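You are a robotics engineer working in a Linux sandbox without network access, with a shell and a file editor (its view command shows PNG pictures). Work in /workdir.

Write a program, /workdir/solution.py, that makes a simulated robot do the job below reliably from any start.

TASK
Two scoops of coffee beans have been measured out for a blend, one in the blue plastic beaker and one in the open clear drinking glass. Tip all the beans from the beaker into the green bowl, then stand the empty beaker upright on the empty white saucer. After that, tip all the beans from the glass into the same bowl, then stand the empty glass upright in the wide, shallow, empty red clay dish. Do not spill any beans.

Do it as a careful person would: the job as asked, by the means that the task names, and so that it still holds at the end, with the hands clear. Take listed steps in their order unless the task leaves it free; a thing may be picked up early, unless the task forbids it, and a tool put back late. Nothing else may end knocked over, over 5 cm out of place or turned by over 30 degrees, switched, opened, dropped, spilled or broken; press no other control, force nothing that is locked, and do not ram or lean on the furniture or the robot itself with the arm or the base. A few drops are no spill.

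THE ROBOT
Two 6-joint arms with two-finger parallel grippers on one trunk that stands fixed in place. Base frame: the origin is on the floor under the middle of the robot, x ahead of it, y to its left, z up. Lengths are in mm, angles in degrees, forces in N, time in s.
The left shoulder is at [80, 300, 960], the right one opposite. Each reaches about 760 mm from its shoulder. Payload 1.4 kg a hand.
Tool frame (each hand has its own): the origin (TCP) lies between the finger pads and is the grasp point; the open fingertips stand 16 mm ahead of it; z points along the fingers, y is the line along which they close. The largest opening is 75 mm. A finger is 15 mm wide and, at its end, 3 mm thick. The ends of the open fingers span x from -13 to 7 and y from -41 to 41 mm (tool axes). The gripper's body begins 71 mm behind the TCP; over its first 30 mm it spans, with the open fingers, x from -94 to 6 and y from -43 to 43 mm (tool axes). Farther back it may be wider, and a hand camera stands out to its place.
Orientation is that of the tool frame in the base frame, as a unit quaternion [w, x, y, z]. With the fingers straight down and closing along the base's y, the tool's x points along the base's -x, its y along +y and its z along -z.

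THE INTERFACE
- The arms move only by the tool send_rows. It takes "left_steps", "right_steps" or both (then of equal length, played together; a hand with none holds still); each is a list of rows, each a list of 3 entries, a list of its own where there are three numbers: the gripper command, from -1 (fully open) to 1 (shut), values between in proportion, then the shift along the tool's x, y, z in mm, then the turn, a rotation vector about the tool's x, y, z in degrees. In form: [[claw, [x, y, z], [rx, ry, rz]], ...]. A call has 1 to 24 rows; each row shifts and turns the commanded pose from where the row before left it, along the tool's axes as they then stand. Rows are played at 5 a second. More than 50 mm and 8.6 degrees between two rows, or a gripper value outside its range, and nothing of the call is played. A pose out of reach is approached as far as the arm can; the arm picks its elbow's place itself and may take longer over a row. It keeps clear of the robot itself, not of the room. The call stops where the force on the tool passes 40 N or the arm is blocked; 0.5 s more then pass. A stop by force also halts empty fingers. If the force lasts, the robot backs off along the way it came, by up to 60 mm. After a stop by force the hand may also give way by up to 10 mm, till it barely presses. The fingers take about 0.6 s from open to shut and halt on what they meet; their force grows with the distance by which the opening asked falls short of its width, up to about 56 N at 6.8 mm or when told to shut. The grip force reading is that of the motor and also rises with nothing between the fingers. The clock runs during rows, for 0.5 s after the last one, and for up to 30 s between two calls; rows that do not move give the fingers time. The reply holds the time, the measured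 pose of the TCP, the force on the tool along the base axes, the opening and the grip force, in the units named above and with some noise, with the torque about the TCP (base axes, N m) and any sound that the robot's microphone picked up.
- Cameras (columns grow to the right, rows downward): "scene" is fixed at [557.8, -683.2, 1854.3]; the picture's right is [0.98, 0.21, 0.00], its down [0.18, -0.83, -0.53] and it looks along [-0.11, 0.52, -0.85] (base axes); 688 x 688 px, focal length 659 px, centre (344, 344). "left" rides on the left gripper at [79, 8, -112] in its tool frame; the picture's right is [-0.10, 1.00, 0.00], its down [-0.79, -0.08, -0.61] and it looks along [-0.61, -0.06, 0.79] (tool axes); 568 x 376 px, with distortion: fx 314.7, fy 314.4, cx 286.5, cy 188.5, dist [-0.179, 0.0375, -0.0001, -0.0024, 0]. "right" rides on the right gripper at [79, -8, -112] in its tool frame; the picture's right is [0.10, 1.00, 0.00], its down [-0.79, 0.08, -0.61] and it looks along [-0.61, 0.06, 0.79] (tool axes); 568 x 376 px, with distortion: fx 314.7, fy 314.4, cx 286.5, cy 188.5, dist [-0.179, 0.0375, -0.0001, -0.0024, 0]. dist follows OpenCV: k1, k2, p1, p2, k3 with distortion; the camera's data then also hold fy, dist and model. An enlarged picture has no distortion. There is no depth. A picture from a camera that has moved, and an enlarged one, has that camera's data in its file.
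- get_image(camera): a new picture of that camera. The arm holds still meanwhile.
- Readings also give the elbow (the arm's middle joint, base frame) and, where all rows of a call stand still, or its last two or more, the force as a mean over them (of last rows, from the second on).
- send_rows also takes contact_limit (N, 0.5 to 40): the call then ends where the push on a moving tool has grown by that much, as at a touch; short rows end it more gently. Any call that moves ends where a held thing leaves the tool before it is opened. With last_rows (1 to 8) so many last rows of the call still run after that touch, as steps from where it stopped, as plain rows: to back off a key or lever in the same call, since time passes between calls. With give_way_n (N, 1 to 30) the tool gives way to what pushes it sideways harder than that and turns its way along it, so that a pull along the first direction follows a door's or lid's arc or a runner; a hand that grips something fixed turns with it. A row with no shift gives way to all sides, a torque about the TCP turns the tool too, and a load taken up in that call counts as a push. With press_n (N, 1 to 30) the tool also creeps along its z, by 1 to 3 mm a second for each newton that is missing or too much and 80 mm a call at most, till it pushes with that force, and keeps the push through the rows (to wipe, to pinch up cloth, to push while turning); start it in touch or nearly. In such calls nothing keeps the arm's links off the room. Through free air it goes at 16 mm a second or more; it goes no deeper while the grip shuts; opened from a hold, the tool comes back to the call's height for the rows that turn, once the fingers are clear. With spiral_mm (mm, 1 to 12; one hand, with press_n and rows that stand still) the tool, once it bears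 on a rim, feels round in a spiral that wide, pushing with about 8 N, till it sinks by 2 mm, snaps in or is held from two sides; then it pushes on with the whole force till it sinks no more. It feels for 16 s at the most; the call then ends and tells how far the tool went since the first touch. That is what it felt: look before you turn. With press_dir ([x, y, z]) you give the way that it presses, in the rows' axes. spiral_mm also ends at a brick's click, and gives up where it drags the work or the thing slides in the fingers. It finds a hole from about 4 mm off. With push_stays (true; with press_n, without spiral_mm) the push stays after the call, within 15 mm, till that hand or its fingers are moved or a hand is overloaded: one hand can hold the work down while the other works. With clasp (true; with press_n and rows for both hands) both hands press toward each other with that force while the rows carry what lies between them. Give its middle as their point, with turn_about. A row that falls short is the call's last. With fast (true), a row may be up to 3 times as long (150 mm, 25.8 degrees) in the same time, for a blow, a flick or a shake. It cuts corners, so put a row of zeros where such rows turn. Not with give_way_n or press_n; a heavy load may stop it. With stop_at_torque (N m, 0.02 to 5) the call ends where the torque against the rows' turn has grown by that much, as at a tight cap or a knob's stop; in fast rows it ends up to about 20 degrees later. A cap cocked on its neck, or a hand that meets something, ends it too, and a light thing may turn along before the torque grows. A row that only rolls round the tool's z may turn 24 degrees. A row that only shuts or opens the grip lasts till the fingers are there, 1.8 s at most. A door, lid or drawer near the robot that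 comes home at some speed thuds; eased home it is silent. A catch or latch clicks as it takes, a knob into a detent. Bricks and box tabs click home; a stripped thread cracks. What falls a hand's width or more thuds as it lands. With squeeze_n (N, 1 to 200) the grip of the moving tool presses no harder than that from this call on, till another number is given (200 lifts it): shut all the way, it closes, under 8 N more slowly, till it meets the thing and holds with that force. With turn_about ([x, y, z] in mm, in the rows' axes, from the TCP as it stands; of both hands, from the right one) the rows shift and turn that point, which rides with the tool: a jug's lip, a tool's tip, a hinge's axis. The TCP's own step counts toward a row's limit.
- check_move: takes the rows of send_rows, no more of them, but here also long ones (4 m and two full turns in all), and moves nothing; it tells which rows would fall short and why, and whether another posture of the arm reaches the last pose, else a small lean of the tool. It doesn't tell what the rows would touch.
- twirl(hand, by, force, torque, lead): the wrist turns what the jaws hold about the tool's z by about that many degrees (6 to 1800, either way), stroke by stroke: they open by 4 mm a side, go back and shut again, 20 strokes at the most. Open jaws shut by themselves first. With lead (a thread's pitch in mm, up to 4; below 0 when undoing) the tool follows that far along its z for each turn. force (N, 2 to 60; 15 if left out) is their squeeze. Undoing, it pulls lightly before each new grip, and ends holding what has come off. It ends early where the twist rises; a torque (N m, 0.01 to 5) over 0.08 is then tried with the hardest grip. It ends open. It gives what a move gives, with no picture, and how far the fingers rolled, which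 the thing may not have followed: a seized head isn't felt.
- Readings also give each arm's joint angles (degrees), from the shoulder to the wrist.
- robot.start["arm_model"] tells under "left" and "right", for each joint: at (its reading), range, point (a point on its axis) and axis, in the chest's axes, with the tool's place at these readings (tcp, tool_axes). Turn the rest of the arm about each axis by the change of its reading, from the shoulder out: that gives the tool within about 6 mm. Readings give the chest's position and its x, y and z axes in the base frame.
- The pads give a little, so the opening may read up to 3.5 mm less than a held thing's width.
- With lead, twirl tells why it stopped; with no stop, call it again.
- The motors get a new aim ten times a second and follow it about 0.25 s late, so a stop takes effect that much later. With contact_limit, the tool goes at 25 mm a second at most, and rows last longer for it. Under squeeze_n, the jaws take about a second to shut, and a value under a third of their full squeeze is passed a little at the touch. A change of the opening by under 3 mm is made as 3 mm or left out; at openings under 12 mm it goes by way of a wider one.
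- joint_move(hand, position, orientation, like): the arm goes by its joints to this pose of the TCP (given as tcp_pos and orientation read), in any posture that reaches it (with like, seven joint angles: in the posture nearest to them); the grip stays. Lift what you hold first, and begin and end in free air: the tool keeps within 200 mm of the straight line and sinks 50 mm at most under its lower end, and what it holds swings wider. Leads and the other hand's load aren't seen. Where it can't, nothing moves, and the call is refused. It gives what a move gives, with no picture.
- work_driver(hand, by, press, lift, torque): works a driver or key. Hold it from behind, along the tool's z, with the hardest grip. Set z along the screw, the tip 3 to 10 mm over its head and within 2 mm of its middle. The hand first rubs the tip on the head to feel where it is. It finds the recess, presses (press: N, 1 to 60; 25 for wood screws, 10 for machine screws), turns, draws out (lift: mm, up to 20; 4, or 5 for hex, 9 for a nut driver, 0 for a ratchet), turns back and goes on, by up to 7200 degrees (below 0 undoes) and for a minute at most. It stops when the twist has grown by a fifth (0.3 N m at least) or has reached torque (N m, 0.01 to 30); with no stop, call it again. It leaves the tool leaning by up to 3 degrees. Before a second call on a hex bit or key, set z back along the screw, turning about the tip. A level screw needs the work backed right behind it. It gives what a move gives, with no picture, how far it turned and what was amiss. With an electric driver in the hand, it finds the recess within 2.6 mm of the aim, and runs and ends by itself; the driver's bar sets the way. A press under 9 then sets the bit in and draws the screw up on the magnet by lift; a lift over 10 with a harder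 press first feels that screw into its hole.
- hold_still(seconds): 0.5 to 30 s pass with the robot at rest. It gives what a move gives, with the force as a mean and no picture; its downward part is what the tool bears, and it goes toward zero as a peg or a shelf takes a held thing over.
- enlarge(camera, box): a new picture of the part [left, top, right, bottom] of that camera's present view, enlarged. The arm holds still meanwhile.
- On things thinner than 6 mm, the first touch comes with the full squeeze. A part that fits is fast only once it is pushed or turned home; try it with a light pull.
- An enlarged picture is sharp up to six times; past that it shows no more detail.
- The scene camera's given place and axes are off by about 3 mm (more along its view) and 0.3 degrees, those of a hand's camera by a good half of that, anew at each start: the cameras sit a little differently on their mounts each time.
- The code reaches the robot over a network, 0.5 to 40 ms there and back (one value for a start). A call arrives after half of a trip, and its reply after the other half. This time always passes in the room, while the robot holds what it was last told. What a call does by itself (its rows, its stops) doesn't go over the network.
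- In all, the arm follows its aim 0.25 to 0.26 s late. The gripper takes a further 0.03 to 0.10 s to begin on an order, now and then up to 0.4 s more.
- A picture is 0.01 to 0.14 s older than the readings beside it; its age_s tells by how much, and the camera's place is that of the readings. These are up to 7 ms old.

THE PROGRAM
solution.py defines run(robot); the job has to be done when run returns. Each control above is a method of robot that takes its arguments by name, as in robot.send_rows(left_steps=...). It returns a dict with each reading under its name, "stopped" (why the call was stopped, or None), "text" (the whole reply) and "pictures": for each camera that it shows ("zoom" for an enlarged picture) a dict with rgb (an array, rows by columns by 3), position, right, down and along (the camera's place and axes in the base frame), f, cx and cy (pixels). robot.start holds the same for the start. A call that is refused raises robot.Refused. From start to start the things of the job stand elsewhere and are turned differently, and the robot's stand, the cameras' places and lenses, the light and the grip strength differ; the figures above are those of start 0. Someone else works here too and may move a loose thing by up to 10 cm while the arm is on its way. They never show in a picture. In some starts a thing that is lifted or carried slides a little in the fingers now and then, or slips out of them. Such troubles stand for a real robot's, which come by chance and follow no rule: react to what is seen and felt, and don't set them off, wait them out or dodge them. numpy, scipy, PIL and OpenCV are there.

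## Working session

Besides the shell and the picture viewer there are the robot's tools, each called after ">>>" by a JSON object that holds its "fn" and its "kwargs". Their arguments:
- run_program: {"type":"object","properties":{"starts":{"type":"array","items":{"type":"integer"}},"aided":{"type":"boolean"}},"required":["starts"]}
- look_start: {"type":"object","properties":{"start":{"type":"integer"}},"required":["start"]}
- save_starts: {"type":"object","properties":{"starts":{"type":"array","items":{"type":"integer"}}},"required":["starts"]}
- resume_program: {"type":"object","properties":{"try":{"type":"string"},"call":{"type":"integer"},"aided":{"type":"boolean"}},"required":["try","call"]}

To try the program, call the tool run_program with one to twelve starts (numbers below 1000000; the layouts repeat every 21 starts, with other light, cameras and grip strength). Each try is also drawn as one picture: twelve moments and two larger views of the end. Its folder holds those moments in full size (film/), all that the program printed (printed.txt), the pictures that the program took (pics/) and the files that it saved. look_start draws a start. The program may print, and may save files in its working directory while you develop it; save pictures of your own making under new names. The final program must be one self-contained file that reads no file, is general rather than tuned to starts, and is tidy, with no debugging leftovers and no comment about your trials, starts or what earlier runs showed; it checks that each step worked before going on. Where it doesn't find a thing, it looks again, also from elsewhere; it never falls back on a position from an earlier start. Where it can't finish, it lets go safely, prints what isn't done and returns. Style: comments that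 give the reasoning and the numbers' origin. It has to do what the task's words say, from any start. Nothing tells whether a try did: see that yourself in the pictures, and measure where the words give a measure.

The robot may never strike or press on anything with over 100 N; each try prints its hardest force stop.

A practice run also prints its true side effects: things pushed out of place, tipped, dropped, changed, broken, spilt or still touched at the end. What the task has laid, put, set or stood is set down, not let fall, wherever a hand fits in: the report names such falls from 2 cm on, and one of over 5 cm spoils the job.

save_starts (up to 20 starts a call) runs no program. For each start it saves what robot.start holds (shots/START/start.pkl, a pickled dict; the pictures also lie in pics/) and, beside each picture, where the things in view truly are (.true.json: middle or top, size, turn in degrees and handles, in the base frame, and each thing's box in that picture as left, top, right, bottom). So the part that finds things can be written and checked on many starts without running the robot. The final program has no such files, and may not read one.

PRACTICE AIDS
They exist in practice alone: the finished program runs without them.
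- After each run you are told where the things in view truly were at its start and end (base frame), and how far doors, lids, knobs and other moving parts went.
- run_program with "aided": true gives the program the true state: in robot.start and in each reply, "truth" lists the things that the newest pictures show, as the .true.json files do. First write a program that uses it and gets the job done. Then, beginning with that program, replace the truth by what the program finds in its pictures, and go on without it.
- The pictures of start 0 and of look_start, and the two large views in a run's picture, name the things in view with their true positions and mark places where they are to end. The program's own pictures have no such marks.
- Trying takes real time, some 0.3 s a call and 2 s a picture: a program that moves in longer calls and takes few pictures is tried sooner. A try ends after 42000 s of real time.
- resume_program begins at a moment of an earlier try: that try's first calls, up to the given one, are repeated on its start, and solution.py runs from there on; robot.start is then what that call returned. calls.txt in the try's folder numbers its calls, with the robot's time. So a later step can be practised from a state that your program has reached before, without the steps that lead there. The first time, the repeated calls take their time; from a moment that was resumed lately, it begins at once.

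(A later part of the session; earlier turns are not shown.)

```bash
cd /workdir && cat src/f_job.py src/dbg.py
```

```text
# ---------------------------------------------------------------- the job

# Ways to take a cup: cost, the hand's pitch, and the TCP's height on the cup. The cups widen upward,
# so the fingers bear above the TCP: taken any higher, a cup hangs from its rim, where it swivels and
# slides. A flat hand pours farthest, but its camera must clear what lies below.
GRASPS = (0, 28, 52), (3, 34, 51), (7, 40, 54), (12, 45, 60)
SQUEEZE = {BEAKER: 25, GLASS: 45}  # N: the plastic stays round, and the heavy glass does not swivel
TRIES = 6


class Job:
    def __init__(self, robot):
        self.robot = robot
        self.arms = {side: Arm(robot, side) for side in ('left', 'right')}
        self.scene = None
        self.taken_from = None
        self.pours = {BEAKER: 0, GLASS: 0}
        self.seated = set()

    # ---- looking

    @staticmethod
    def posture_at(arm, p, azimuth, pitch, roll=0):
        """The posture for a pose that is given for the left hand and mirrored for the right."""
        sign = 1 if arm.side == 'left' else -1
        return arm.posture(np.multiply(p, [1.0, sign, 1]), hand_axes(sign * azimuth, pitch) @ rot([0, 0, sign * roll]))[0]

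    def park(self, arm, azimuth=55):
        """Fold the arm and swing it outward, out of the scene camera's sight lines."""
        q = self.posture_at(arm, [60, 300, 1045] + 225 * heading(azimuth), azimuth, 42)
        if abs(arm.cruising(q) - arm.goal).max() > 3:
            arm.travel(q)

    def calibrate(self, arm):
        """Sight the granite with the wrist rolled both ways, which tells the joints' errors from
        the camera's. The later poses are spares for when glare spoils a sighting."""
        for pose in (([430, 250, 1090], -8, 55), ([540, 170, 1150], -15, 20, 85), ([520, 250, 1150], 10, 20, -85),
                     ([420, 120, 1100], -30, 55), ([430, 330, 1100], 10, 55, -40), ([400, 50, 1120], -20, 45, 40)):
            if len(arm.sightings) < 3:
                arm.travel(self.posture_at(arm, *pose))
                arm.look(self.scene.counter)
        if not arm.sightings:
            raise Trouble(f'the {arm.side} hand cannot find its bearings')

    def find(self, thing):
        """Look near where it was, then everywhere, then with the arms elsewhere, then from the hands."""
        scene, last = self.scene, self.scene.places.get(thing)
        if last is not None and scene.search(scene.overhead, thing, last):
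            return
        for azimuth in 55, 0:
            for arm in self.arms.values():
                self.park(arm, azimuth)
            if scene.search(scene.overhead, thing):
                return
        for arm in self.arms.values():
            if arm.held:
                continue
            self.calibrate(arm)
            for azimuth in -45, -20, 5:
                if thing not in scene.places:
                    arm.travel(self.posture_at(arm, [60, 300, 1060] + 350 * heading(azimuth), azimuth, 68))
                    scene.search((arm.side, arm.look(scene.counter)), thing)
            self.park(arm)
            if thing in scene.places:
                return
        raise Trouble(f'no upright {thing.name} is to be seen')

    def survey(self):
        """With the free arms out of the way, bring the places of all things up to date."""
        for arm in self.arms.values():
            if arm.held:
                arm.travel(arm.goal)
            else:
                self.park(arm)
        in_hand = [arm.held.cup for arm in self.arms.values() if arm.held]
        for thing in THINGS:
            if thing not in in_hand and not (thing in self.scene.places and self.scene.in_place(thing)):
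                self.find(thing)
        log('PLACES', {t.name: p.round(1).tolist() for t, p in self.scene.places.items()})  #DBG

    def steady_look(self, arm):
        arm.settle()
        view = arm.look(self.scene.counter); keep(self.scene, arm, "hand", view); return view  #DBG
        return arm.look(self.scene.counter)

    def has_slid(self, arm, view):
        """Note how the cup sits in the hand now. True if plans made before no longer hold."""
        before, arm.held = arm.held, self.scene.hold_seen(arm, view)
        return np.linalg.norm(arm.held.foot - before.foot) > 4 or abs(arm.held.pitch - before.pitch) > 3.5

    # ---- the steps

    def take(self, arm, cup):
        scene = self.scene
        self.calibrate(arm)
        foot, others = scene.places[cup], {thing: at for thing, at in scene.places.items() if thing is not cup}
        # The TCP stays 5 mm short of the cup's axis, which still leaves the pads well across it.
        holds = [(cost, Held(cup, np.array([5, 0, -height]) @ hand_axes(0, pitch), pitch))
                 for cost, pitch, height in GRASPS]
        p, R = plan_reach(arm, foot, holds, others)
        q = arm.posture(backed_off(p, R, STAND_OFF), R)[0]
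        arm.travel(q)
        scene.verify(scene.places)
        arm.play([q], mm=14)
        scene.verify([cup], cup, self.steady_look(arm))
        for distance in 28, 0:  # at 28 mm the fingers still have 10 mm to spare on each side
            arm.line(backed_off(p, R, distance), R)
            scene.verify([cup], cup, self.steady_look(arm))
        state(self, arm, cup, 'in')  #DBG
        arm.grip(SHUT, squeeze_n=SQUEEZE[cup])
        if not 2 * cup.radius - 10 < arm.opening < 2 * cup.radius + 1:
            raise Setback(f'the fingers missed the {cup.name}')
        p, R, _ = arm.pose()
        arm.held = Held(cup, (foot - p) @ R * [1, 0, 1], np.degrees(np.arcsin(-R[2, 2])))
        self.taken_from = scene.places.pop(cup)
        arm.play([arm.cruising(arm.goal)], mm=10)
        self.has_slid(arm, self.steady_look(arm))
        state(self, arm, cup, 'lifted')  #DBG

    def aim_pour(self, arm):
        """Tip the cup over the bowl by 65 degrees, where no bean moves yet. Returns the whole path."""
        scene, cup = self.scene, arm.held.cup
        for _ in range(TRIES):
            if not arm.held.firm:
                break
            path = plan_pour(arm, scene.places, thorough=self.pours[cup] > 0)
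            arm.travel(path[0])
            arm.settle(1)
            scene.verify(scene.places)
            arm.play(path[:3], mm=12, degrees=4)
            view = self.steady_look(arm)
            if not self.has_slid(arm, view):
                scene.verify([BOWL], BOWL, view)
                return path
        self.put_aside(arm)
        raise Setback(f'the {cup.name} has slid too far and needs a new grip')

    def pour(self, arm):
        cup, path = arm.held.cup, self.aim_pour(arm)
        way_back = list(path[2::-1])
        try:
            for tilt, q in zip(TILTS[3:], path[3:]):
                arm.play([q], mm=6, degrees=1.5)  # slowly, so that the beans trickle rather than rush
                way_back.insert(0, q)
                arm.settle(1)
                state(self, arm, cup, 'tilt')  #DBG
                if tilt < 100:  # until then most of the beans can still be held back
                    self.scene.verify([BOWL])
            self.shake(arm)
            state(self, arm, cup, 'shaken')  #DBG
            self.pours[cup] += 1
        finally:
            # Whatever happened, right the cup over the bowl; higher, as friction now drags the other way.
            arm.play(arm.lifted(np.array(way_back), 15), mm=14, degrees=5)

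    @staticmethod
    def shake(arm):
        """Jog the tipped cup along its axis by 8 mm, which loosens the beans that friction holds."""
        q = arm.goal
        p, R, _ = arm.pose(q)
        drawn_up = arm.posture(p - 8 * R @ arm.held.axes[2], R)[0]
        arm.send([drawn_up, q] * 5 + [q] * 4)

    def beans_left(self, arm):
        """Show the scene camera the inside of the cup. Beans stay dark while the arm swings a
        little, unlike the granite's specks behind the glass."""
        cup, q = arm.held.cup, plan_showing(arm, self.scene.overhead[1].p)
        arm.travel(q)
        self.has_slid(arm, self.steady_look(arm))
        brightest = self.scene.floor_seen(arm)
        for swing in -2, 2:
            arm.travel(q + [swing, 0, 0, 0, 0, 0])
            brightest = np.maximum(brightest, self.scene.floor_seen(arm))
        darkest = cv2.blur(brightest, (8, 8)).min()  # over 4 mm, the thickness of a bean
        log('EMPTY?', cup.name, darkest, self.scene.light, 'visible', (brightest != 1).mean())  #DBG
        # Beans give about 0.1; a bare floor 0.35 or more in the beaker's shade, and 0.6 in the glass.
        return darkest < {BEAKER: 0.2, GLASS: 0.38}[cup]

    def set_down(self, arm, foot, seat=None):
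        scene, cup = self.scene, arm.held.cup
        for measured in False, True:
            # Should the cup have swivelled so far that the camera would land first, it may be set
            # down leaning a little: it rocks upright from 25 degrees and more.
            holds = [(lean * 3, arm.held._replace(pitch=arm.held.pitch + lean)) for lean in (0, 3, 6, 10, 15)]
            p, R = plan_reach(arm, foot, holds, scene.places)
            p = p - 3 * heading(azimuth_of(R[:, 2]))  # on landing, the wrist gives and pushes the cup on
            q = arm.posture(p, R)[0]
            if not measured:
                arm.travel(q)
                scene.verify(scene.places)
            arm.play([arm.lifted(q, 60)], mm=10)  # above the dish's rim, which would hide the foot
            view = self.steady_look(arm)
            scene.verify([seat] if seat else [], seat, view)
            state(self, arm, cup, 'high')  #DBG
            if measured or not self.has_slid(arm, view):
                break
        arm.play([arm.lifted(q, 16)], mm=8)
        scene.verify([seat] if seat else [], seat, self.steady_look(arm))
        q = arm.posture(p, R)[0]  # by the newest calibration
        state(self, arm, cup, 'hover')  #DBG
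        # The forces are too rough to feel the landing, but the hand stops following its command.
        # The soft arm presses with only about 2 N for each centimetre that it lags.
        for depth in range(6, 37, 5):
            arm.play([arm.lifted(q, -depth)], mm=2.5)
            if arm.pose()[0][2] - arm.pose(arm.goal)[0][2] > 9:
                break
        state(self, arm, cup, 'pressed')  #DBG
        if abs(arm.pose()[0][2] - p[2]) > 12:
            raise Setback(f'the {cup.name} did not land where it should')
        arm.goal, arm.droop, arm.sense = arm.q, np.zeros(6), np.zeros(6)  # neither carry nor press
        arm.grip(SHUT)
        state(self, arm, cup, 'down')  #DBG
        scene.places[cup], arm.held = foot, None
        self.let_go(arm)
        state(self, arm, cup, 'left')  #DBG

    @staticmethod
    def let_go(arm):
        """Open the hand and draw it back from around whatever stands between the fingers."""
        arm.grip(OPEN)
        p, R, _ = arm.pose()
        if p[2] < CRUISE:
            arm.line(backed_off(p, R, STAND_OFF), R)

    def put_aside(self, arm):
        """Stand the cup on the counter, as near to where it came from as there is room."""
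        spots = self.taken_from * [1, 1, 0] + grid(*[np.arange(-150, 151, 10)] * 2, [COUNTER])
        cost = np.linalg.norm(spots - self.taken_from, axis=1)
        # Only between the known things is the counter sure to be bare.
        known = np.array([self.taken_from, *self.scene.places.values()])
        cost[((spots < known.min(0)) | (spots > known.max(0))).any(1)] = np.inf
        for thing, foot in self.scene.places.items():
            cost[np.linalg.norm(spots - foot, axis=1) < thing.radius + arm.held.cup.radius + 20] = np.inf
        self.set_down(arm, spots[cost.argmin()])

    def serve(self, arm, cup, seat):
        """Empty a cup and stand it on its seat. After a setback, look afresh and go on from there."""
        scene = self.scene
        play = min(seat.profile[0][0] - cup.profile[0][0] + 2, 20)  # as far as the seat's floor is flat
        self.seated.discard(cup)
        for _ in range(2 * TRIES):
            try:
                self.survey()
                if cup in scene.emptied and not arm.held:
                    if np.linalg.norm((scene.places[cup] - scene.places[seat])[:2]) < play:
                        self.seated.add(cup)
                        return
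                if not arm.held:
                    self.take(arm, cup)
                while cup not in scene.emptied:
                    if self.pours[cup] and not self.beans_left(arm):
                        scene.emptied.add(cup)
                    elif self.pours[cup] < 3:
                        self.pour(arm)
                    else:  # a dark spot that three pours have not shifted is more likely a shadow
                        print(f'Something dark still shows in the {cup.name}; it may not be empty.')
                        scene.emptied.add(cup)
                self.set_down(arm, scene.places[seat] + seat.floor * UP, seat)
            except Setback as setback:
                print(f'Looking again: {setback}.')
                log('SETBACK', setback)  #DBG
                if not arm.held:
                    self.let_go(arm)
        raise Trouble(f'too many setbacks with the {cup.name}')

    def work(self):
        for arm in self.arms.values():
            # The hands start beside the counter's front edge and below its top.
            p, R, _ = arm.pose()
            arm.line(p + [-40, 0, 80], R, mm=20)
            arm.play([self.posture_at(arm, [290, 300, 1040], 0, 45)])
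            self.park(arm)
        self.scene = Scene(self.robot, self.arms)
        self.serve(self.arms['left'], BEAKER, SAUCER)
        self.serve(self.arms['right'], GLASS, DISH)
        self.serve(self.arms['left'], BEAKER, SAUCER)  # only looks, unless the beaker was disturbed since

    def wind_up(self):
        """Stand down whatever is held and take the hands clear."""
        for arm in self.arms.values():
            try:
                if arm.held:
                    self.put_aside(arm)
                else:
                    self.let_go(arm)
                self.park(arm)
            except (Trouble, self.robot.Refused) as trouble:
                print(f'The {arm.side} hand stays where it is: {trouble}.')

    def report(self):
        for cup, seat in (BEAKER, SAUCER), (GLASS, DISH):
            if not (self.scene and cup in self.scene.emptied):
                print(f'Not done: the {cup.name} has not been emptied into the bowl.')
            if cup not in self.seated:
                print(f'Not done: the {cup.name} has not been seen standing on the {seat.name}.')
        if len(self.seated) == 2:
            print('Done: both cups are poured out and stand in their places.')


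def run(robot):
    job = Job(robot)
    try:
        job.work()
    except (Trouble, robot.Refused) as trouble:
        print(f'Giving up: {trouble}.')
        job.wind_up()
    job.report()
    finish(job)  #DBG

import time, pickle  #DBG
np.set_printoptions(precision=1, suppress=True, linewidth=250)  #DBG
def log(*a):  #DBG
    with open('log.txt', 'a') as f: print(*[round(float(x), 2) if isinstance(x, (float, np.floating)) else x for x in a], file=f)  #DBG
REC = []  #DBG
def keep(scene, arm, tag, view):  #DBG
    d = dict(view.__dict__); d['rgb'] = cv2.imencode('.jpg', d['rgb'][..., ::-1], [cv2.IMWRITE_JPEG_QUALITY, 97])[1]  #DBG
    with open('rec.pkl', 'ab') as f: pickle.dump(dict(tag=tag, side=arm.side, view=d, pose=arm.pose(), opening=arm.opening, held=arm.held and (arm.held.cup.name, arm.held.foot, arm.held.pitch), shadow=arm.shadow(arm.held and arm.held.cup), places={t.name: p for t, p in scene.places.items()}), f)  #DBG
def state(job, arm, cup, tag):  #DBG
    p, R, _ = arm.pose(); sc = job.scene.overhead[1]; P = job.scene.places[BOWL] + 70 * UP if tag in ('tilt', 'shaken') else p - 30 * UP  #DBG
    if 'truth' not in job.robot.start and tag != 'shaken': return  #DBG
    half = int(170 * sc.scale(P)); u, v = np.clip(sc.project(P), half, 688 - half).astype(int).tolist()  #DBG
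    r = job.robot.enlarge(camera='scene', box=[u - half, v - half, u + half, v + half]); keep(job.scene, arm, tag, View(r['pictures']['zoom']))  #DBG
    T = {t['name']: t for t in r.get('truth', [])}; t = T.get({'beaker': 'tooth mug', 'glass': 'juice glass'}[cup.name])  #DBG
    if t and tag == 'in': state.off = job.scene.places[cup] + 45 * UP - t['centre']  #DBG
    ax = UP @ hand_axes(0, arm.held.pitch) if arm.held else UP @ R  #DBG
    log('STATE', tag, t and ((t['centre'] + getattr(state, 'off', 0) - p) @ R, t['tilt'], t['centre'], t['foot_top_z']), 'believed', arm.held and arm.held.foot + 45 * ax, angle_between(R @ ax, UP), 'bowl', [T['green bowl'][k] for k in ('centre', 'yaw')] if 'green bowl' in T else '')  #DBG
def finish(job):  #DBG
    if not job.scene: return  #DBG
    a = job.arms['left']; S = job.scene  #DBG
    for t in (BEAKER, GLASS, BOWL):  #DBG
        if t in S.places: keep(job.scene, a, 'end ' + t.name, S.zoom(S.overhead, S.places[t] + 30 * UP, 110))  #DBG
    for tile in S.TILES: keep(job.scene, a, 'end tile', S.zoom(S.overhead, tile, 260))  #DBG
    for a in job.arms.values(): log('errors', a.errors)  #DBG
```

View /workdir/pics/spill.png

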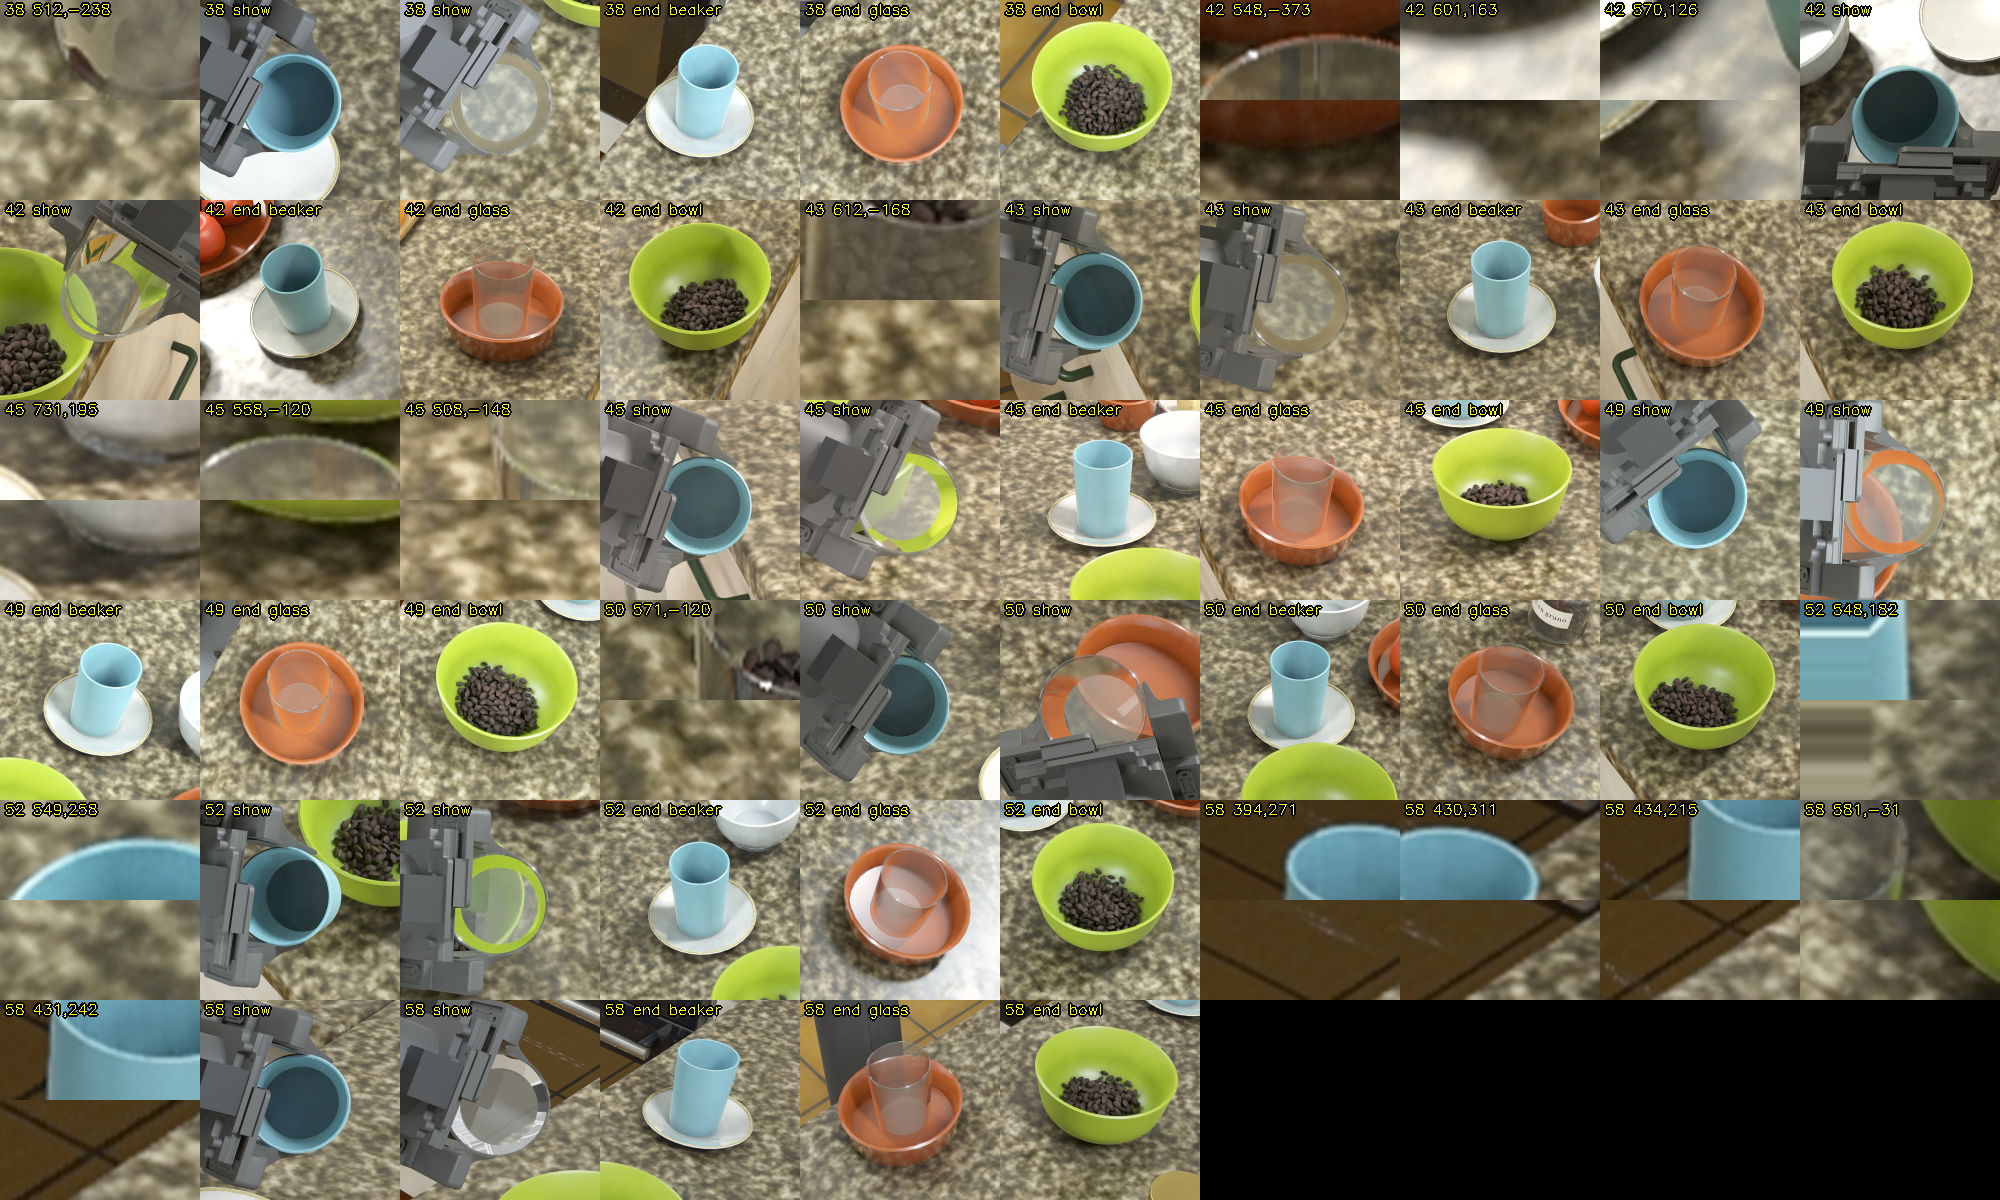

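>>> {"fn": "run_program", "kwargs": {"starts": [100,101,102,103,104,105,106,107,108,109,110,111], "aided": false}}

```text
start 100: the program ran to its end; ended at 299 s after 274 calls; force stops 0; side effects: none; picture: runs/012_start100/film.png
truly, at the start (base frame, mm): tooth mug middle [513.0, 161.0, 945.0], turned 168.0 degrees; green bowl middle [633.0, 22.0, 938.0], turned -179.0 degrees; saucer middle [568.0, 293.0, 908.0], turned 80.0 degrees; juice glass middle [619.0, -124.0, 945.0], turned 67.0 degrees; clay dish middle [529.0, -273.0, 918.0], turned 65.0 degrees; cutlery top drawer middle [602.0, 350.0, 760.0], slid to 0.0 (shut 0.0, open 270.0); linen top drawer middle [601.0, -260.0, 738.0], slid to 0.0 (shut 0.0, open 270.0); cutlery second drawer middle [602.0, 350.0, 597.0], slid to 0.0 (shut 0.0, open 270.0); sauce bowl middle [770.0, 310.0, 930.0], turned 90.0 degrees; tomato middle [800.0, 180.0, 928.0], turned 88.0 degrees; tomato middle [802.0, 121.0, 926.0], turned 93.0 degrees
truly, at the end (base frame, mm): tooth mug middle [571.0, 294.0, 950.0], turned -180.0 degrees; green bowl middle [633.0, 22.0, 938.0], turned -179.0 degrees; saucer middle [568.0, 293.0, 908.0], turned 80.0 degrees; juice glass middle [619.0, -121.0, 945.0], turned 69.0 degrees; clay dish middle [529.0, -273.0, 918.0], turned 65.0 degrees
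truly, parts that move: cutlery top drawer slides from 0 (shut) to 270 (open) mm: 0 at the start, 0 to 0 on the way, 0 at the end; linen top drawer slides from 0 (shut) to 270 (open) mm: 0 at the start, 0 to 0 on the way, 0 at the end; cutlery second drawer slides from 0 (shut) to 270 (open) mm: 0 at the start, 0 to 0 on the way, 0 at the end
Giving up: the hand has no room for the glass at [ 538. -274.].
Not done: the glass has not been seen standing on the dish.

start 101: the program ran to its end; ended at 258 s after 248 calls; force stops 0; side effects: none; picture: runs/012_start101/film.png
truly, at the start (base frame, mm): tooth mug middle [603.0, 97.0, 945.0], turned -119.0 degrees; green bowl middle [465.0, -74.0, 938.0], turned 1.0 degrees; saucer middle [465.0, 211.0, 908.0], turned 11.0 degrees; juice glass middle [528.0, -232.0, 945.0], turned 13.0 degrees; clay dish middle [555.0, -394.0, 918.0], turned 119.0 degrees; cutlery top drawer middle [552.0, 250.0, 760.0], slid to 0.0 (shut 0.0, open 270.0); linen top drawer middle [551.0, -360.0, 738.0], slid to 0.0 (shut 0.0, open 270.0); oven temperature dial middle [153.0, 607.0, 795.0], turned to 0.0 degrees (shut 0.0, open 260.0); cutlery second drawer middle [552.0, 250.0, 597.0], slid to 0.0 (shut 0.0, open 270.0); spray bottle middle [250.0, 670.0, 1035.0], turned 90.0 degrees; small clay dish middle [710.0, 370.0, 920.0], turned 90.0 degrees; spray bottle trigger middle [250.0, 633.0, 1125.0], turned to -0.0 degrees (shut 0.0, open 20.0); sauce bowl middle [720.0, 210.0, 930.0], turned 90.0 degrees; linen middle drawer middle [547.0, -360.0, 512.0], slid to -0.0 (shut 0.0, open 270.0)
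truly, at the end (base frame, mm): tooth mug middle [463.0, 211.0, 950.0], turned -121.0 degrees; green bowl middle [465.0, -74.0, 938.0], turned 1.0 degrees; saucer middle [465.0, 211.0, 908.0], turned 11.0 degrees; juice glass middle [554.0, -392.0, 949.0], turned -11.0 degrees; clay dish middle [555.0, -394.0, 918.0], turned 119.0 degrees; spray bottle trigger middle [250.0, 633.0, 1125.0], turned to -0.0 degrees (shut 0.0, open 20.0); spray bottle middle [250.0, 670.0, 1035.0], turned 90.0 degrees; oven temperature dial middle [153.0, 607.0, 795.0], turned to 0.0 degrees (shut 0.0, open 260.0)
truly, parts that move: cutlery top drawer slides from 0 (shut) to 270 (open) mm: 0 at the start, 0 to 0 on the way, 0 at the end; linen top drawer slides from 0 (shut) to 270 (open) mm: 0 at the start, 0 to 0 on the way, 0 at the end; oven temperature dial turns from 0 (shut) to 260 (open) degrees: 0 at the start, 0 to 0 on the way, 0 at the end; cutlery second drawer slides from 0 (shut) to 270 (open) mm: 0 at the start, 0 to 0 on the way, 0 at the end; spray bottle trigger turns from 0 (shut) to 20 (open) degrees: -0 at the start, -0 to -0 on the way, -0 at the end; linen middle drawer slides from 0 (shut) to 270 (open) mm: -0 at the start, -0 to -0 on the way, -0 at the end
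Done: both cups are poured out and stand in their places.

start 102: the program ran to its end; ended at 249 s after 243 calls; force stops 0; side effects: none; picture: runs/012_start102/film.png
truly, at the start (base frame, mm): tooth mug middle [571.0, 204.0, 945.0], turned -59.0 degrees; green bowl middle [648.0, 8.0, 938.0], turned 48.0 degrees; saucer middle [690.0, 200.0, 908.0], turned 90.0 degrees; juice glass middle [538.0, -166.0, 945.0], turned 129.0 degrees; clay dish middle [618.0, -310.0, 918.0], turned -89.0 degrees; cutlery top drawer middle [652.0, 300.0, 760.0], slid to 0.0 (shut 0.0, open 270.0); linen top drawer middle [651.0, -310.0, 738.0], slid to 0.0 (shut 0.0, open 270.0); cutlery second drawer middle [652.0, 300.0, 597.0], slid to 0.0 (shut 0.0, open 270.0); sauce bowl middle [820.0, 260.0, 930.0], turned 90.0 degrees; linen middle drawer middle [647.0, -310.0, 512.0], slid to -0.0 (shut 0.0, open 270.0)
truly, at the end (base frame, mm): tooth mug middle [693.0, 202.0, 950.0], turned -58.0 degrees; green bowl middle [648.0, 8.0, 938.0], turned 48.0 degrees; saucer middle [690.0, 200.0, 908.0], turned 90.0 degrees; juice glass middle [617.0, -310.0, 949.0], turned 111.0 degrees; clay dish middle [618.0, -310.0, 918.0], turned -89.0 degrees
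truly, parts that move: cutlery top drawer slides from 0 (shut) to 270 (open) mm: 0 at the start, 0 to 0 on the way, 0 at the end; linen top drawer slides from 0 (shut) to 270 (open) mm: 0 at the start, 0 to 0 on the way, 0 at the end; cutlery second drawer slides from 0 (shut) to 270 (open) mm: 0 at the start, 0 to 0 on the way, 0 at the end; linen middle drawer slides from 0 (shut) to 270 (open) mm: -0 at the start, -0 to -0 on the way, -0 at the end
Done: both cups are poured out and stand in their places.

start 103: the program ran to its end; ended at 254 s after 252 calls; force stops 0; side effects: none; picture: runs/012_start103/film.png
truly, at the start (base frame, mm): tooth mug middle [520.0, 75.0, 945.0], turned -12.0 degrees; green bowl middle [647.0, -65.0, 938.0], turned 83.0 degrees; saucer middle [596.0, 334.0, 908.0], turned -37.0 degrees; juice glass middle [511.0, -174.0, 945.0], turned -77.0 degrees; clay dish middle [639.0, -341.0, 918.0], turned -76.0 degrees; cutlery top drawer middle [602.0, 350.0, 760.0], slid to 0.0 (shut 0.0, open 270.0); linen top drawer middle [601.0, -260.0, 738.0], slid to 0.0 (shut 0.0, open 270.0); cutlery second drawer middle [602.0, 350.0, 597.0], slid to 0.0 (shut 0.0, open 270.0); sauce bowl middle [770.0, 310.0, 930.0], turned 90.0 degrees; small clay dish middle [760.0, 470.0, 920.0], turned 90.0 degrees; tomato middle [800.0, 180.0, 928.0], turned 88.0 degrees; orange half middle [790.0, -440.0, 930.0], turned 90.0 degrees; linen middle drawer middle [597.0, -260.0, 512.0], slid to -0.0 (shut 0.0, open 270.0); tomato middle [802.0, 121.0, 926.0], turned 93.0 degrees
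truly, at the end (base frame, mm): tooth mug middle [597.0, 331.0, 950.0], turned 18.0 degrees; green bowl middle [647.0, -65.0, 938.0], turned 83.0 degrees; saucer middle [596.0, 334.0, 908.0], turned -37.0 degrees; juice glass middle [635.0, -337.0, 949.0], turned -96.0 degrees; clay dish middle [639.0, -341.0, 918.0], turned -76.0 degrees; spray bottle trigger middle [300.0, 733.0, 1125.0], turned to -0.0 degrees (shut 0.0, open 20.0); spray bottle middle [300.0, 770.0, 1035.0], turned 90.0 degrees; oven temperature dial middle [203.0, 707.0, 795.0], turned to 0.0 degrees (shut 0.0, open 260.0); croquette middle [63.0, 790.0, 915.0], turned 91.0 degrees; plate of croquettes middle [30.0, 790.0, 908.0], turned 90.0 degrees
truly, parts that move: cutlery top drawer slides from 0 (shut) to 270 (open) mm: 0 at the start, 0 to 0 on the way, 0 at the end; linen top drawer slides from 0 (shut) to 270 (open) mm: 0 at the start, 0 to 0 on the way, 0 at the end; cutlery second drawer slides from 0 (shut) to 270 (open) mm: 0 at the start, 0 to 0 on the way, 0 at the end; linen middle drawer slides from 0 (shut) to 270 (open) mm: -0 at the start, -0 to -0 on the way, -0 at the end; spray bottle trigger turns from 0 (shut) to 20 (open) degrees: -0 at the start, -0 to -0 on the way, -0 at the end; oven temperature dial turns from 0 (shut) to 260 (open) degrees: 0 at the start, 0 to 0 on the way, 0 at the end; deep fryer heat dial turns from 270 (shut) to 0 (open) degrees: 270 at the start, 270 to 270 on the way, 270 at the end
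Done: both cups are poured out and stand in their places.

start 104: the program ran to its end; ended at 267 s after 251 calls; force stops 0; side effects: none; picture: runs/012_start104/film.png
truly, at the start (base frame, mm): tooth mug middle [440.0, 145.0, 945.0], turned -129.0 degrees; green bowl middle [544.0, -9.0, 938.0], turned -18.0 degrees; saucer middle [563.0, 225.0, 908.0], turned -176.0 degrees; juice glass middle [498.0, -201.0, 945.0], turned 92.0 degrees; clay dish middle [594.0, -364.0, 918.0], turned -44.0 degrees; cutlery top drawer middle [552.0, 250.0, 760.0], slid to 0.0 (shut 0.0, open 270.0); linen top drawer middle [551.0, -360.0, 738.0], slid to 0.0 (shut 0.0, open 270.0); cutlery second drawer middle [552.0, 250.0, 597.0], slid to 0.0 (shut 0.0, open 270.0); sauce bowl middle [720.0, 210.0, 930.0], turned 90.0 degrees; linen middle drawer middle [547.0, -360.0, 512.0], slid to -0.0 (shut 0.0, open 270.0)
truly, at the end (base frame, mm): tooth mug middle [565.0, 225.0, 950.0], turned -115.0 degrees; green bowl middle [544.0, -9.0, 938.0], turned -18.0 degrees; saucer middle [563.0, 225.0, 908.0], turned -176.0 degrees; juice glass middle [595.0, -363.0, 949.0], turned 72.0 degrees; clay dish middle [594.0, -364.0, 918.0], turned -44.0 degrees
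truly, parts that move: cutlery top drawer slides from 0 (shut) to 270 (open) mm: 0 at the start, 0 to 0 on the way, 0 at the end; linen top drawer slides from 0 (shut) to 270 (open) mm: 0 at the start, 0 to 0 on the way, 0 at the end; cutlery second drawer slides from 0 (shut) to 270 (open) mm: 0 at the start, 0 to 0 on the way, 0 at the end; linen middle drawer slides from 0 (shut) to 270 (open) mm: -0 at the start, -0 to -0 on the way, -0 at the end
Done: both cups are poured out and stand in their places.

start 105: the program ran to its end; ended at 802 s after 1121 calls; force stops 0; side effects: none; picture: runs/012_start105/film.png
truly, at the start (base frame, mm): tooth mug middle [527.0, 89.0, 945.0], turned -78.0 degrees; green bowl middle [509.0, -60.0, 938.0], turned -175.0 degrees; saucer middle [641.0, 102.0, 908.0], turned -88.0 degrees; juice glass middle [491.0, -270.0, 945.0], turned 63.0 degrees; clay dish middle [577.0, -435.0, 918.0], turned -98.0 degrees; cutlery top drawer middle [602.0, 250.0, 760.0], slid to 0.0 (shut 0.0, open 270.0); linen top drawer middle [601.0, -360.0, 738.0], slid to 0.0 (shut 0.0, open 270.0); cutlery second drawer middle [602.0, 250.0, 597.0], slid to 0.0 (shut 0.0, open 270.0); small clay dish middle [760.0, 370.0, 920.0], turned 90.0 degrees; oven temperature dial middle [203.0, 607.0, 795.0], turned to 0.0 degrees (shut 0.0, open 260.0); sauce bowl middle [770.0, 210.0, 930.0], turned 90.0 degrees; spray bottle middle [300.0, 670.0, 1035.0], turned 90.0 degrees; spray bottle trigger middle [300.0, 633.0, 1125.0], turned to -0.0 degrees (shut 0.0, open 20.0); piece of cured cheese middle [836.0, 346.0, 919.0], turned -150.0 degrees
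truly, at the end (base frame, mm): tooth mug middle [642.0, 101.0, 950.0], turned -72.0 degrees; green bowl middle [509.0, -60.0, 938.0], turned -175.0 degrees; saucer middle [641.0, 102.0, 908.0], turned -88.0 degrees; juice glass middle [491.0, -270.0, 945.0], turned 63.0 degrees; clay dish middle [577.0, -435.0, 918.0], turned -98.0 degrees; spray bottle trigger middle [300.0, 633.0, 1125.0], turned to -0.0 degrees (shut 0.0, open 20.0); spray bottle middle [300.0, 670.0, 1035.0], turned 90.0 degrees; croquette middle [63.0, 690.0, 915.0], turned 91.0 degrees; oven temperature dial middle [203.0, 607.0, 795.0], turned to 0.0 degrees (shut 0.0, open 260.0); plate of croquettes middle [30.0, 690.0, 908.0], turned 90.0 degrees; croquette middle [-7.0, 690.0, 914.0], turned 94.0 degrees; deep fryer heat dial middle [185.0, 833.0, 990.0], turned to 270.0 degrees (shut 270.0, open 0.0); oven mode dial middle [-137.0, 607.0, 795.0], turned to 0.0 degrees (shut 0.0, open 270.0); measuring jug middle [-149.0, 750.0, 965.0], turned 0.0 degrees
truly, parts that move: cutlery top drawer slides from 0 (shut) to 270 (open) mm: 0 at the start, 0 to 0 on the way, 0 at the end; linen top drawer slides from 0 (shut) to 270 (open) mm: 0 at the start, 0 to 0 on the way, 0 at the end; cutlery second drawer slides from 0 (shut) to 270 (open) mm: 0 at the start, 0 to 0 on the way, 0 at the end; oven temperature dial turns from 0 (shut) to 260 (open) degrees: 0 at the start, 0 to 0 on the way, 0 at the end; spray bottle trigger turns from 0 (shut) to 20 (open) degrees: -0 at the start, -0 to -0 on the way, -0 at the end; deep fryer heat dial turns from 270 (shut) to 0 (open) degrees: 270 at the start, 270 to 270 on the way, 270 at the end; oven mode dial turns from 0 (shut) to 270 (open) degrees: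 0 at the start, 0 to 0 on the way, 0 at the end
Looking again: the glass has been moved.
Looking again: the glass has been moved.
Looking again: the glass has been moved.
Looking again: the glass has been moved.
Looking again: the glass has been moved.
Looking again: the glass has been moved.
Looking again: the glass has been moved.
Looking again: the glass has been moved.
Looking again: the glass has been moved.
Looking again: the glass has been moved.
Looking again: the glass has been moved.
Looking again: the glass has been moved.
Looking again: the glass has been moved.
Looking again: the glass has been moved.
Looking again: the glass has been moved.
Looking again: the glass has been moved.
Giving up: too many setbacks with the glass.
Not done: the glass has not been emptied into the bowl.
Not done: the glass has not been seen standing on the dish.

start 106: the program ran to its end; ended at 326 s after 294 calls; force stops 0; side effects: none; picture: runs/012_start106/film.png
truly, at the start (base frame, mm): tooth mug middle [517.0, 65.0, 945.0], turned 94.0 degrees; green bowl middle [555.0, -59.0, 938.0], turned 180.0 degrees; saucer middle [621.0, 259.0, 908.0], turned -144.0 degrees; juice glass middle [605.0, -191.0, 945.0], turned -162.0 degrees; clay dish middle [524.0, -355.0, 918.0], turned 101.0 degrees; cutlery top drawer middle [602.0, 250.0, 760.0], slid to 0.0 (shut 0.0, open 270.0); linen top drawer middle [601.0, -360.0, 738.0], slid to 0.0 (shut 0.0, open 270.0); cutlery second drawer middle [602.0, 250.0, 597.0], slid to 0.0 (shut 0.0, open 270.0); small clay dish middle [760.0, 370.0, 920.0], turned 90.0 degrees; oven temperature dial middle [203.0, 607.0, 795.0], turned to 0.0 degrees (shut 0.0, open 260.0); sauce bowl middle [770.0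, 210.0, 930.0], turned 90.0 degrees; spray bottle middle [300.0, 670.0, 1035.0], turned 90.0 degrees; piece of cured cheese middle [836.0, 346.0, 919.0], turned -150.0 degrees
truly, at the end (base frame, mm): tooth mug middle [617.0, 256.0, 950.0], turned 123.0 degrees; green bowl middle [555.0, -59.0, 938.0], turned 180.0 degrees; saucer middle [621.0, 259.0, 908.0], turned -144.0 degrees; juice glass middle [528.0, -354.0, 949.0], turned 169.0 degrees; clay dish middle [524.0, -355.0, 918.0], turned 101.0 degrees; spray bottle trigger middle [300.0, 633.0, 1125.0], turned to -0.0 degrees (shut 0.0, open 20.0); spray bottle middle [300.0, 670.0, 1035.0], turned 90.0 degrees; oven temperature dial middle [203.0, 607.0, 795.0], turned to 0.0 degrees (shut 0.0, open 260.0); plate of croquettes middle [30.0, 690.0, 908.0], turned 90.0 degrees
truly, parts that move: cutlery top drawer slides from 0 (shut) to 270 (open) mm: 0 at the start, 0 to 0 on the way, 0 at the end; linen top drawer slides from 0 (shut) to 270 (open) mm: 0 at the start, 0 to 0 on the way, 0 at the end; cutlery second drawer slides from 0 (shut) to 270 (open) mm: 0 at the start, 0 to 0 on the way, 0 at the end; oven temperature dial turns from 0 (shut) to 260 (open) degrees: 0 at the start, 0 to 0 on the way, 0 at the end; deep fryer heat dial turns from 270 (shut) to 0 (open) degrees: 270 at the start, 270 to 270 on the way, 270 at the end; spray bottle trigger turns from 0 (shut) to 20 (open) degrees: -0 at the start, -0 to -0 on the way, -0 at the end
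Looking again: the beaker has slid too far and needs a new grip.
Done: both cups are poured out and stand in their places.

start 107: the program ran to its end; ended at 270 s after 250 calls; force stops 0; side effects: none; picture: runs/012_start107/film.png
truly, at the start (base frame, mm): tooth mug middle [623.0, 114.0, 945.0], turned -89.0 degrees; green bowl middle [560.0, -12.0, 938.0], turned -176.0 degrees; saucer middle [566.0, 339.0, 908.0], turned -173.0 degrees; juice glass middle [493.0, -197.0, 945.0], turned -66.0 degrees; clay dish middle [581.0, -356.0, 918.0], turned -129.0 degrees; cutlery top drawer middle [602.0, 350.0, 760.0], slid to 0.0 (shut 0.0, open 270.0); linen top drawer middle [601.0, -260.0, 738.0], slid to 0.0 (shut 0.0, open 270.0); cutlery second drawer middle [602.0, 350.0, 597.0], slid to 0.0 (shut 0.0, open 270.0); sauce bowl middle [770.0, 310.0, 930.0], turned 90.0 degrees; orange half middle [790.0, -440.0, 930.0], turned 90.0 degrees; tomato middle [800.0, 180.0, 928.0], turned 88.0 degrees; linen middle drawer middle [597.0, -260.0, 512.0], slid to -0.0 (shut 0.0, open 270.0); tomato middle [802.0, 121.0, 926.0], turned 93.0 degrees
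truly, at the end (base frame, mm): tooth mug middle [569.0, 335.0, 950.0], turned -48.0 degrees; green bowl middle [560.0, -12.0, 938.0], turned -176.0 degrees; saucer middle [566.0, 339.0, 908.0], turned -173.0 degrees; juice glass middle [580.0, -353.0, 949.0], turned -84.0 degrees; clay dish middle [581.0, -356.0, 918.0], turned -129.0 degrees; oven temperature dial middle [203.0, 707.0, 795.0], turned to 0.0 degrees (shut 0.0, open 260.0); croquette middle [28.0, 788.0, 916.0], turned 91.0 degrees; plate of croquettes middle [30.0, 790.0, 908.0], turned 90.0 degrees; croquette middle [-7.0, 790.0, 914.0], turned 94.0 degrees
truly, parts that move: cutlery top drawer slides from 0 (shut) to 270 (open) mm: 0 at the start, 0 to 0 on the way, 0 at the end; linen top drawer slides from 0 (shut) to 270 (open) mm: 0 at the start, 0 to 0 on the way, 0 at the end; cutlery second drawer slides from 0 (shut) to 270 (open) mm: 0 at the start, 0 to 0 on the way, 0 at the end; linen middle drawer slides from 0 (shut) to 270 (open) mm: -0 at the start, -0 to -0 on the way, -0 at the end; oven temperature dial turns from 0 (shut) to 260 (open) degrees: 0 at the start, 0 to 0 on the way, 0 at the end; spray bottle trigger turns from 0 (shut) to 20 (open) degrees: -0 at the start, -0 to -0 on the way, -0 at the end
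Done: both cups are poured out and stand in their places.

start 108: the program ran to its end; ended at 254 s after 247 calls; force stops 0; side effects: none; picture: runs/012_start108/film.png
truly, at the start (base frame, mm): tooth mug middle [519.0, 137.0, 945.0], turned -107.0 degrees; green bowl middle [596.0, -81.0, 938.0], turned 172.0 degrees; saucer middle [640.0, 150.0, 908.0], turned 90.0 degrees; juice glass middle [512.0, -249.0, 945.0], turned -176.0 degrees; clay dish middle [554.0, -447.0, 918.0], turned 154.0 degrees; cutlery top drawer middle [602.0, 250.0, 760.0], slid to 0.0 (shut 0.0, open 270.0); linen top drawer middle [601.0, -360.0, 738.0], slid to 0.0 (shut 0.0, open 270.0); cutlery second drawer middle [602.0, 250.0, 597.0], slid to 0.0 (shut 0.0, open 270.0); sauce bowl middle [770.0, 210.0, 930.0], turned 90.0 degrees
truly, at the end (base frame, mm): tooth mug middle [641.0, 152.0, 950.0], turned -93.0 degrees; green bowl middle [596.0, -81.0, 938.0], turned 173.0 degrees; saucer middle [640.0, 150.0, 908.0], turned 90.0 degrees; juice glass middle [555.0, -446.0, 949.0], turned 164.0 degrees; clay dish middle [554.0, -447.0, 918.0], turned 153.0 degrees
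truly, parts that move: cutlery top drawer slides from 0 (shut) to 270 (open) mm: 0 at the start, 0 to 0 on the way, 0 at the end; linen top drawer slides from 0 (shut) to 270 (open) mm: 0 at the start, 0 to 0 on the way, 0 at the end; cutlery second drawer slides from 0 (shut) to 270 (open) mm: 0 at the start, 0 to 0 on the way, 0 at the end
Done: both cups are poured out and stand in their places.

start 109: the program ran to its end; ended at 262 s after 250 calls; force stops 0; side effects: none; picture: runs/012_start109/film.png
truly, at the start (base frame, mm): tooth mug middle [502.0, 78.0, 945.0], turned -12.0 degrees; green bowl middle [634.0, 25.0, 938.0], turned 94.0 degrees; saucer middle [591.0, 349.0, 908.0], turned -144.0 degrees; juice glass middle [545.0, -120.0, 945.0], turned -20.0 degrees; clay dish middle [622.0, -271.0, 918.0], turned -30.0 degrees; cutlery top drawer middle [602.0, 350.0, 760.0], slid to 0.0 (shut 0.0, open 270.0); linen top drawer middle [601.0, -260.0, 738.0], slid to 0.0 (shut 0.0, open 270.0); cutlery second drawer middle [602.0, 350.0, 597.0], slid to 0.0 (shut 0.0, open 270.0); sauce bowl middle [770.0, 310.0, 930.0], turned 90.0 degrees; small clay dish middle [760.0, 470.0, 920.0], turned 90.0 degrees; orange half middle [790.0, -440.0, 930.0], turned 90.0 degrees; tomato middle [800.0, 180.0, 928.0], turned 88.0 degrees; linen middle drawer middle [597.0, -260.0, 512.0], slid to -0.0 (shut 0.0, open 270.0); tomato middle [802.0, 121.0, 926.0], turned 93.0 degrees
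truly, at the end (base frame, mm): tooth mug middle [587.0, 349.0, 950.0], turned 20.0 degrees; green bowl middle [634.0, 25.0, 938.0], turned 94.0 degrees; saucer middle [591.0, 349.0, 908.0], turned -144.0 degrees; juice glass middle [623.0, -272.0, 949.0], turned -38.0 degrees; clay dish middle [622.0, -271.0, 918.0], turned -30.0 degrees
truly, parts that move: cutlery top drawer slides from 0 (shut) to 270 (open) mm: 0 at the start, 0 to 0 on the way, 0 at the end; linen top drawer slides from 0 (shut) to 270 (open) mm: 0 at the start, 0 to 0 on the way, 0 at the end; cutlery second drawer slides from 0 (shut) to 270 (open) mm: 0 at the start, 0 to 0 on the way, 0 at the end; linen middle drawer slides from 0 (shut) to 270 (open) mm: -0 at the start, -0 to -0 on the way, -0 at the end
Done: both cups are poured out and stand in their places.

start 110: the program ran to its end; ended at 261 s after 249 calls; force stops 0; side effects: none; picture: runs/012_start110/film.png
truly, at the start (base frame, mm): tooth mug middle [671.0, 74.0, 945.0], turned 157.0 degrees; green bowl middle [604.0, -85.0, 938.0], turned -53.0 degrees; saucer middle [550.0, 226.0, 908.0], turned -30.0 degrees; juice glass middle [514.0, -252.0, 945.0], turned 117.0 degrees; clay dish middle [659.0, -369.0, 918.0], turned 102.0 degrees; cutlery top drawer middle [602.0, 250.0, 760.0], slid to 0.0 (shut 0.0, open 270.0); linen top drawer middle [601.0, -360.0, 738.0], slid to 0.0 (shut 0.0, open 270.0); cutlery second drawer middle [602.0, 250.0, 597.0], slid to 0.0 (shut 0.0, open 270.0); small clay dish middle [760.0, 370.0, 920.0], turned 90.0 degrees; oven temperature dial middle [203.0, 607.0, 795.0], turned to 0.0 degrees (shut 0.0, open 260.0); sauce bowl middle [770.0, 210.0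, 930.0], turned 90.0 degrees; spray bottle middle [300.0, 670.0, 1035.0], turned 90.0 degrees; spray bottle trigger middle [300.0, 633.0, 1125.0], turned to -0.0 degrees (shut 0.0, open 20.0); piece of cured cheese middle [836.0, 346.0, 919.0], turned -150.0 degrees
truly, at the end (base frame, mm): tooth mug middle [551.0, 223.0, 950.0], turned 170.0 degrees; green bowl middle [604.0, -85.0, 938.0], turned -53.0 degrees; saucer middle [550.0, 226.0, 908.0], turned -30.0 degrees; juice glass middle [655.0, -369.0, 949.0], turned 105.0 degrees; clay dish middle [659.0, -369.0, 918.0], turned 102.0 degrees; spray bottle trigger middle [300.0, 633.0, 1125.0], turned to -0.0 degrees (shut 0.0, open 20.0); spray bottle middle [300.0, 670.0, 1035.0], turned 90.0 degrees; oven temperature dial middle [203.0, 607.0, 795.0], turned to 0.0 degrees (shut 0.0, open 260.0)
truly, parts that move: cutlery top drawer slides from 0 (shut) to 270 (open) mm: 0 at the start, 0 to 0 on the way, 0 at the end; linen top drawer slides from 0 (shut) to 270 (open) mm: 0 at the start, 0 to 0 on the way, 0 at the end; cutlery second drawer slides from 0 (shut) to 270 (open) mm: 0 at the start, 0 to 0 on the way, 0 at the end; oven temperature dial turns from 0 (shut) to 260 (open) degrees: 0 at the start, 0 to 0 on the way, 0 at the end; spray bottle trigger turns from 0 (shut) to 20 (open) degrees: -0 at the start, -0 to -0 on the way, -0 at the end
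Done: both cups are poured out and stand in their places.

start 111: the program ran to its end; ended at 272 s after 261 calls; force stops 0; side effects: none; picture: runs/012_start111/film.png
truly, at the start (base frame, mm): tooth mug middle [522.0, 165.0, 945.0], turned -62.0 degrees; green bowl middle [582.0, 12.0, 938.0], turned -74.0 degrees; saucer middle [571.0, 298.0, 908.0], turned -68.0 degrees; juice glass middle [500.0, -153.0, 945.0], turned 5.0 degrees; clay dish middle [582.0, -337.0, 918.0], turned -171.0 degrees; cutlery top drawer middle [602.0, 350.0, 760.0], slid to 0.0 (shut 0.0, open 270.0); linen top drawer middle [601.0, -260.0, 738.0], slid to 0.0 (shut 0.0, open 270.0); cutlery second drawer middle [602.0, 350.0, 597.0], slid to 0.0 (shut 0.0, open 270.0); sauce bowl middle [770.0, 310.0, 930.0], turned 90.0 degrees; small clay dish middle [760.0, 470.0, 920.0], turned 90.0 degrees; orange half middle [790.0, -440.0, 930.0], turned 90.0 degrees; tomato middle [800.0, 180.0, 928.0], turned 88.0 degrees; linen middle drawer middle [597.0, -260.0, 512.0], slid to -0.0 (shut 0.0, open 270.0); tomato middle [802.0, 121.0, 926.0], turned 93.0 degrees
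truly, at the end (base frame, mm): tooth mug middle [565.0, 293.0, 950.0], turned -47.0 degrees; green bowl middle [582.0, 12.0, 938.0], turned -74.0 degrees; saucer middle [571.0, 298.0, 908.0], turned -68.0 degrees; juice glass middle [578.0, -333.0, 949.0], turned -19.0 degrees; clay dish middle [582.0, -337.0, 918.0], turned -171.0 degrees
truly, parts that move: cutlery top drawer slides from 0 (shut) to 270 (open) mm: 0 at the start, 0 to 0 on the way, 0 at the end; linen top drawer slides from 0 (shut) to 270 (open) mm: 0 at the start, 0 to 0 on the way, 0 at the end; cutlery second drawer slides from 0 (shut) to 270 (open) mm: 0 at the start, 0 to 0 on the way, 0 at the end; linen middle drawer slides from 0 (shut) to 270 (open) mm: -0 at the start, -0 to -0 on the way, -0 at the end; oven temperature dial turns from 0 (shut) to 260 (open) degrees: 0 at the start, 0 to 0 on the way, 0 at the end
Done: both cups are poured out and stand in their places.
```

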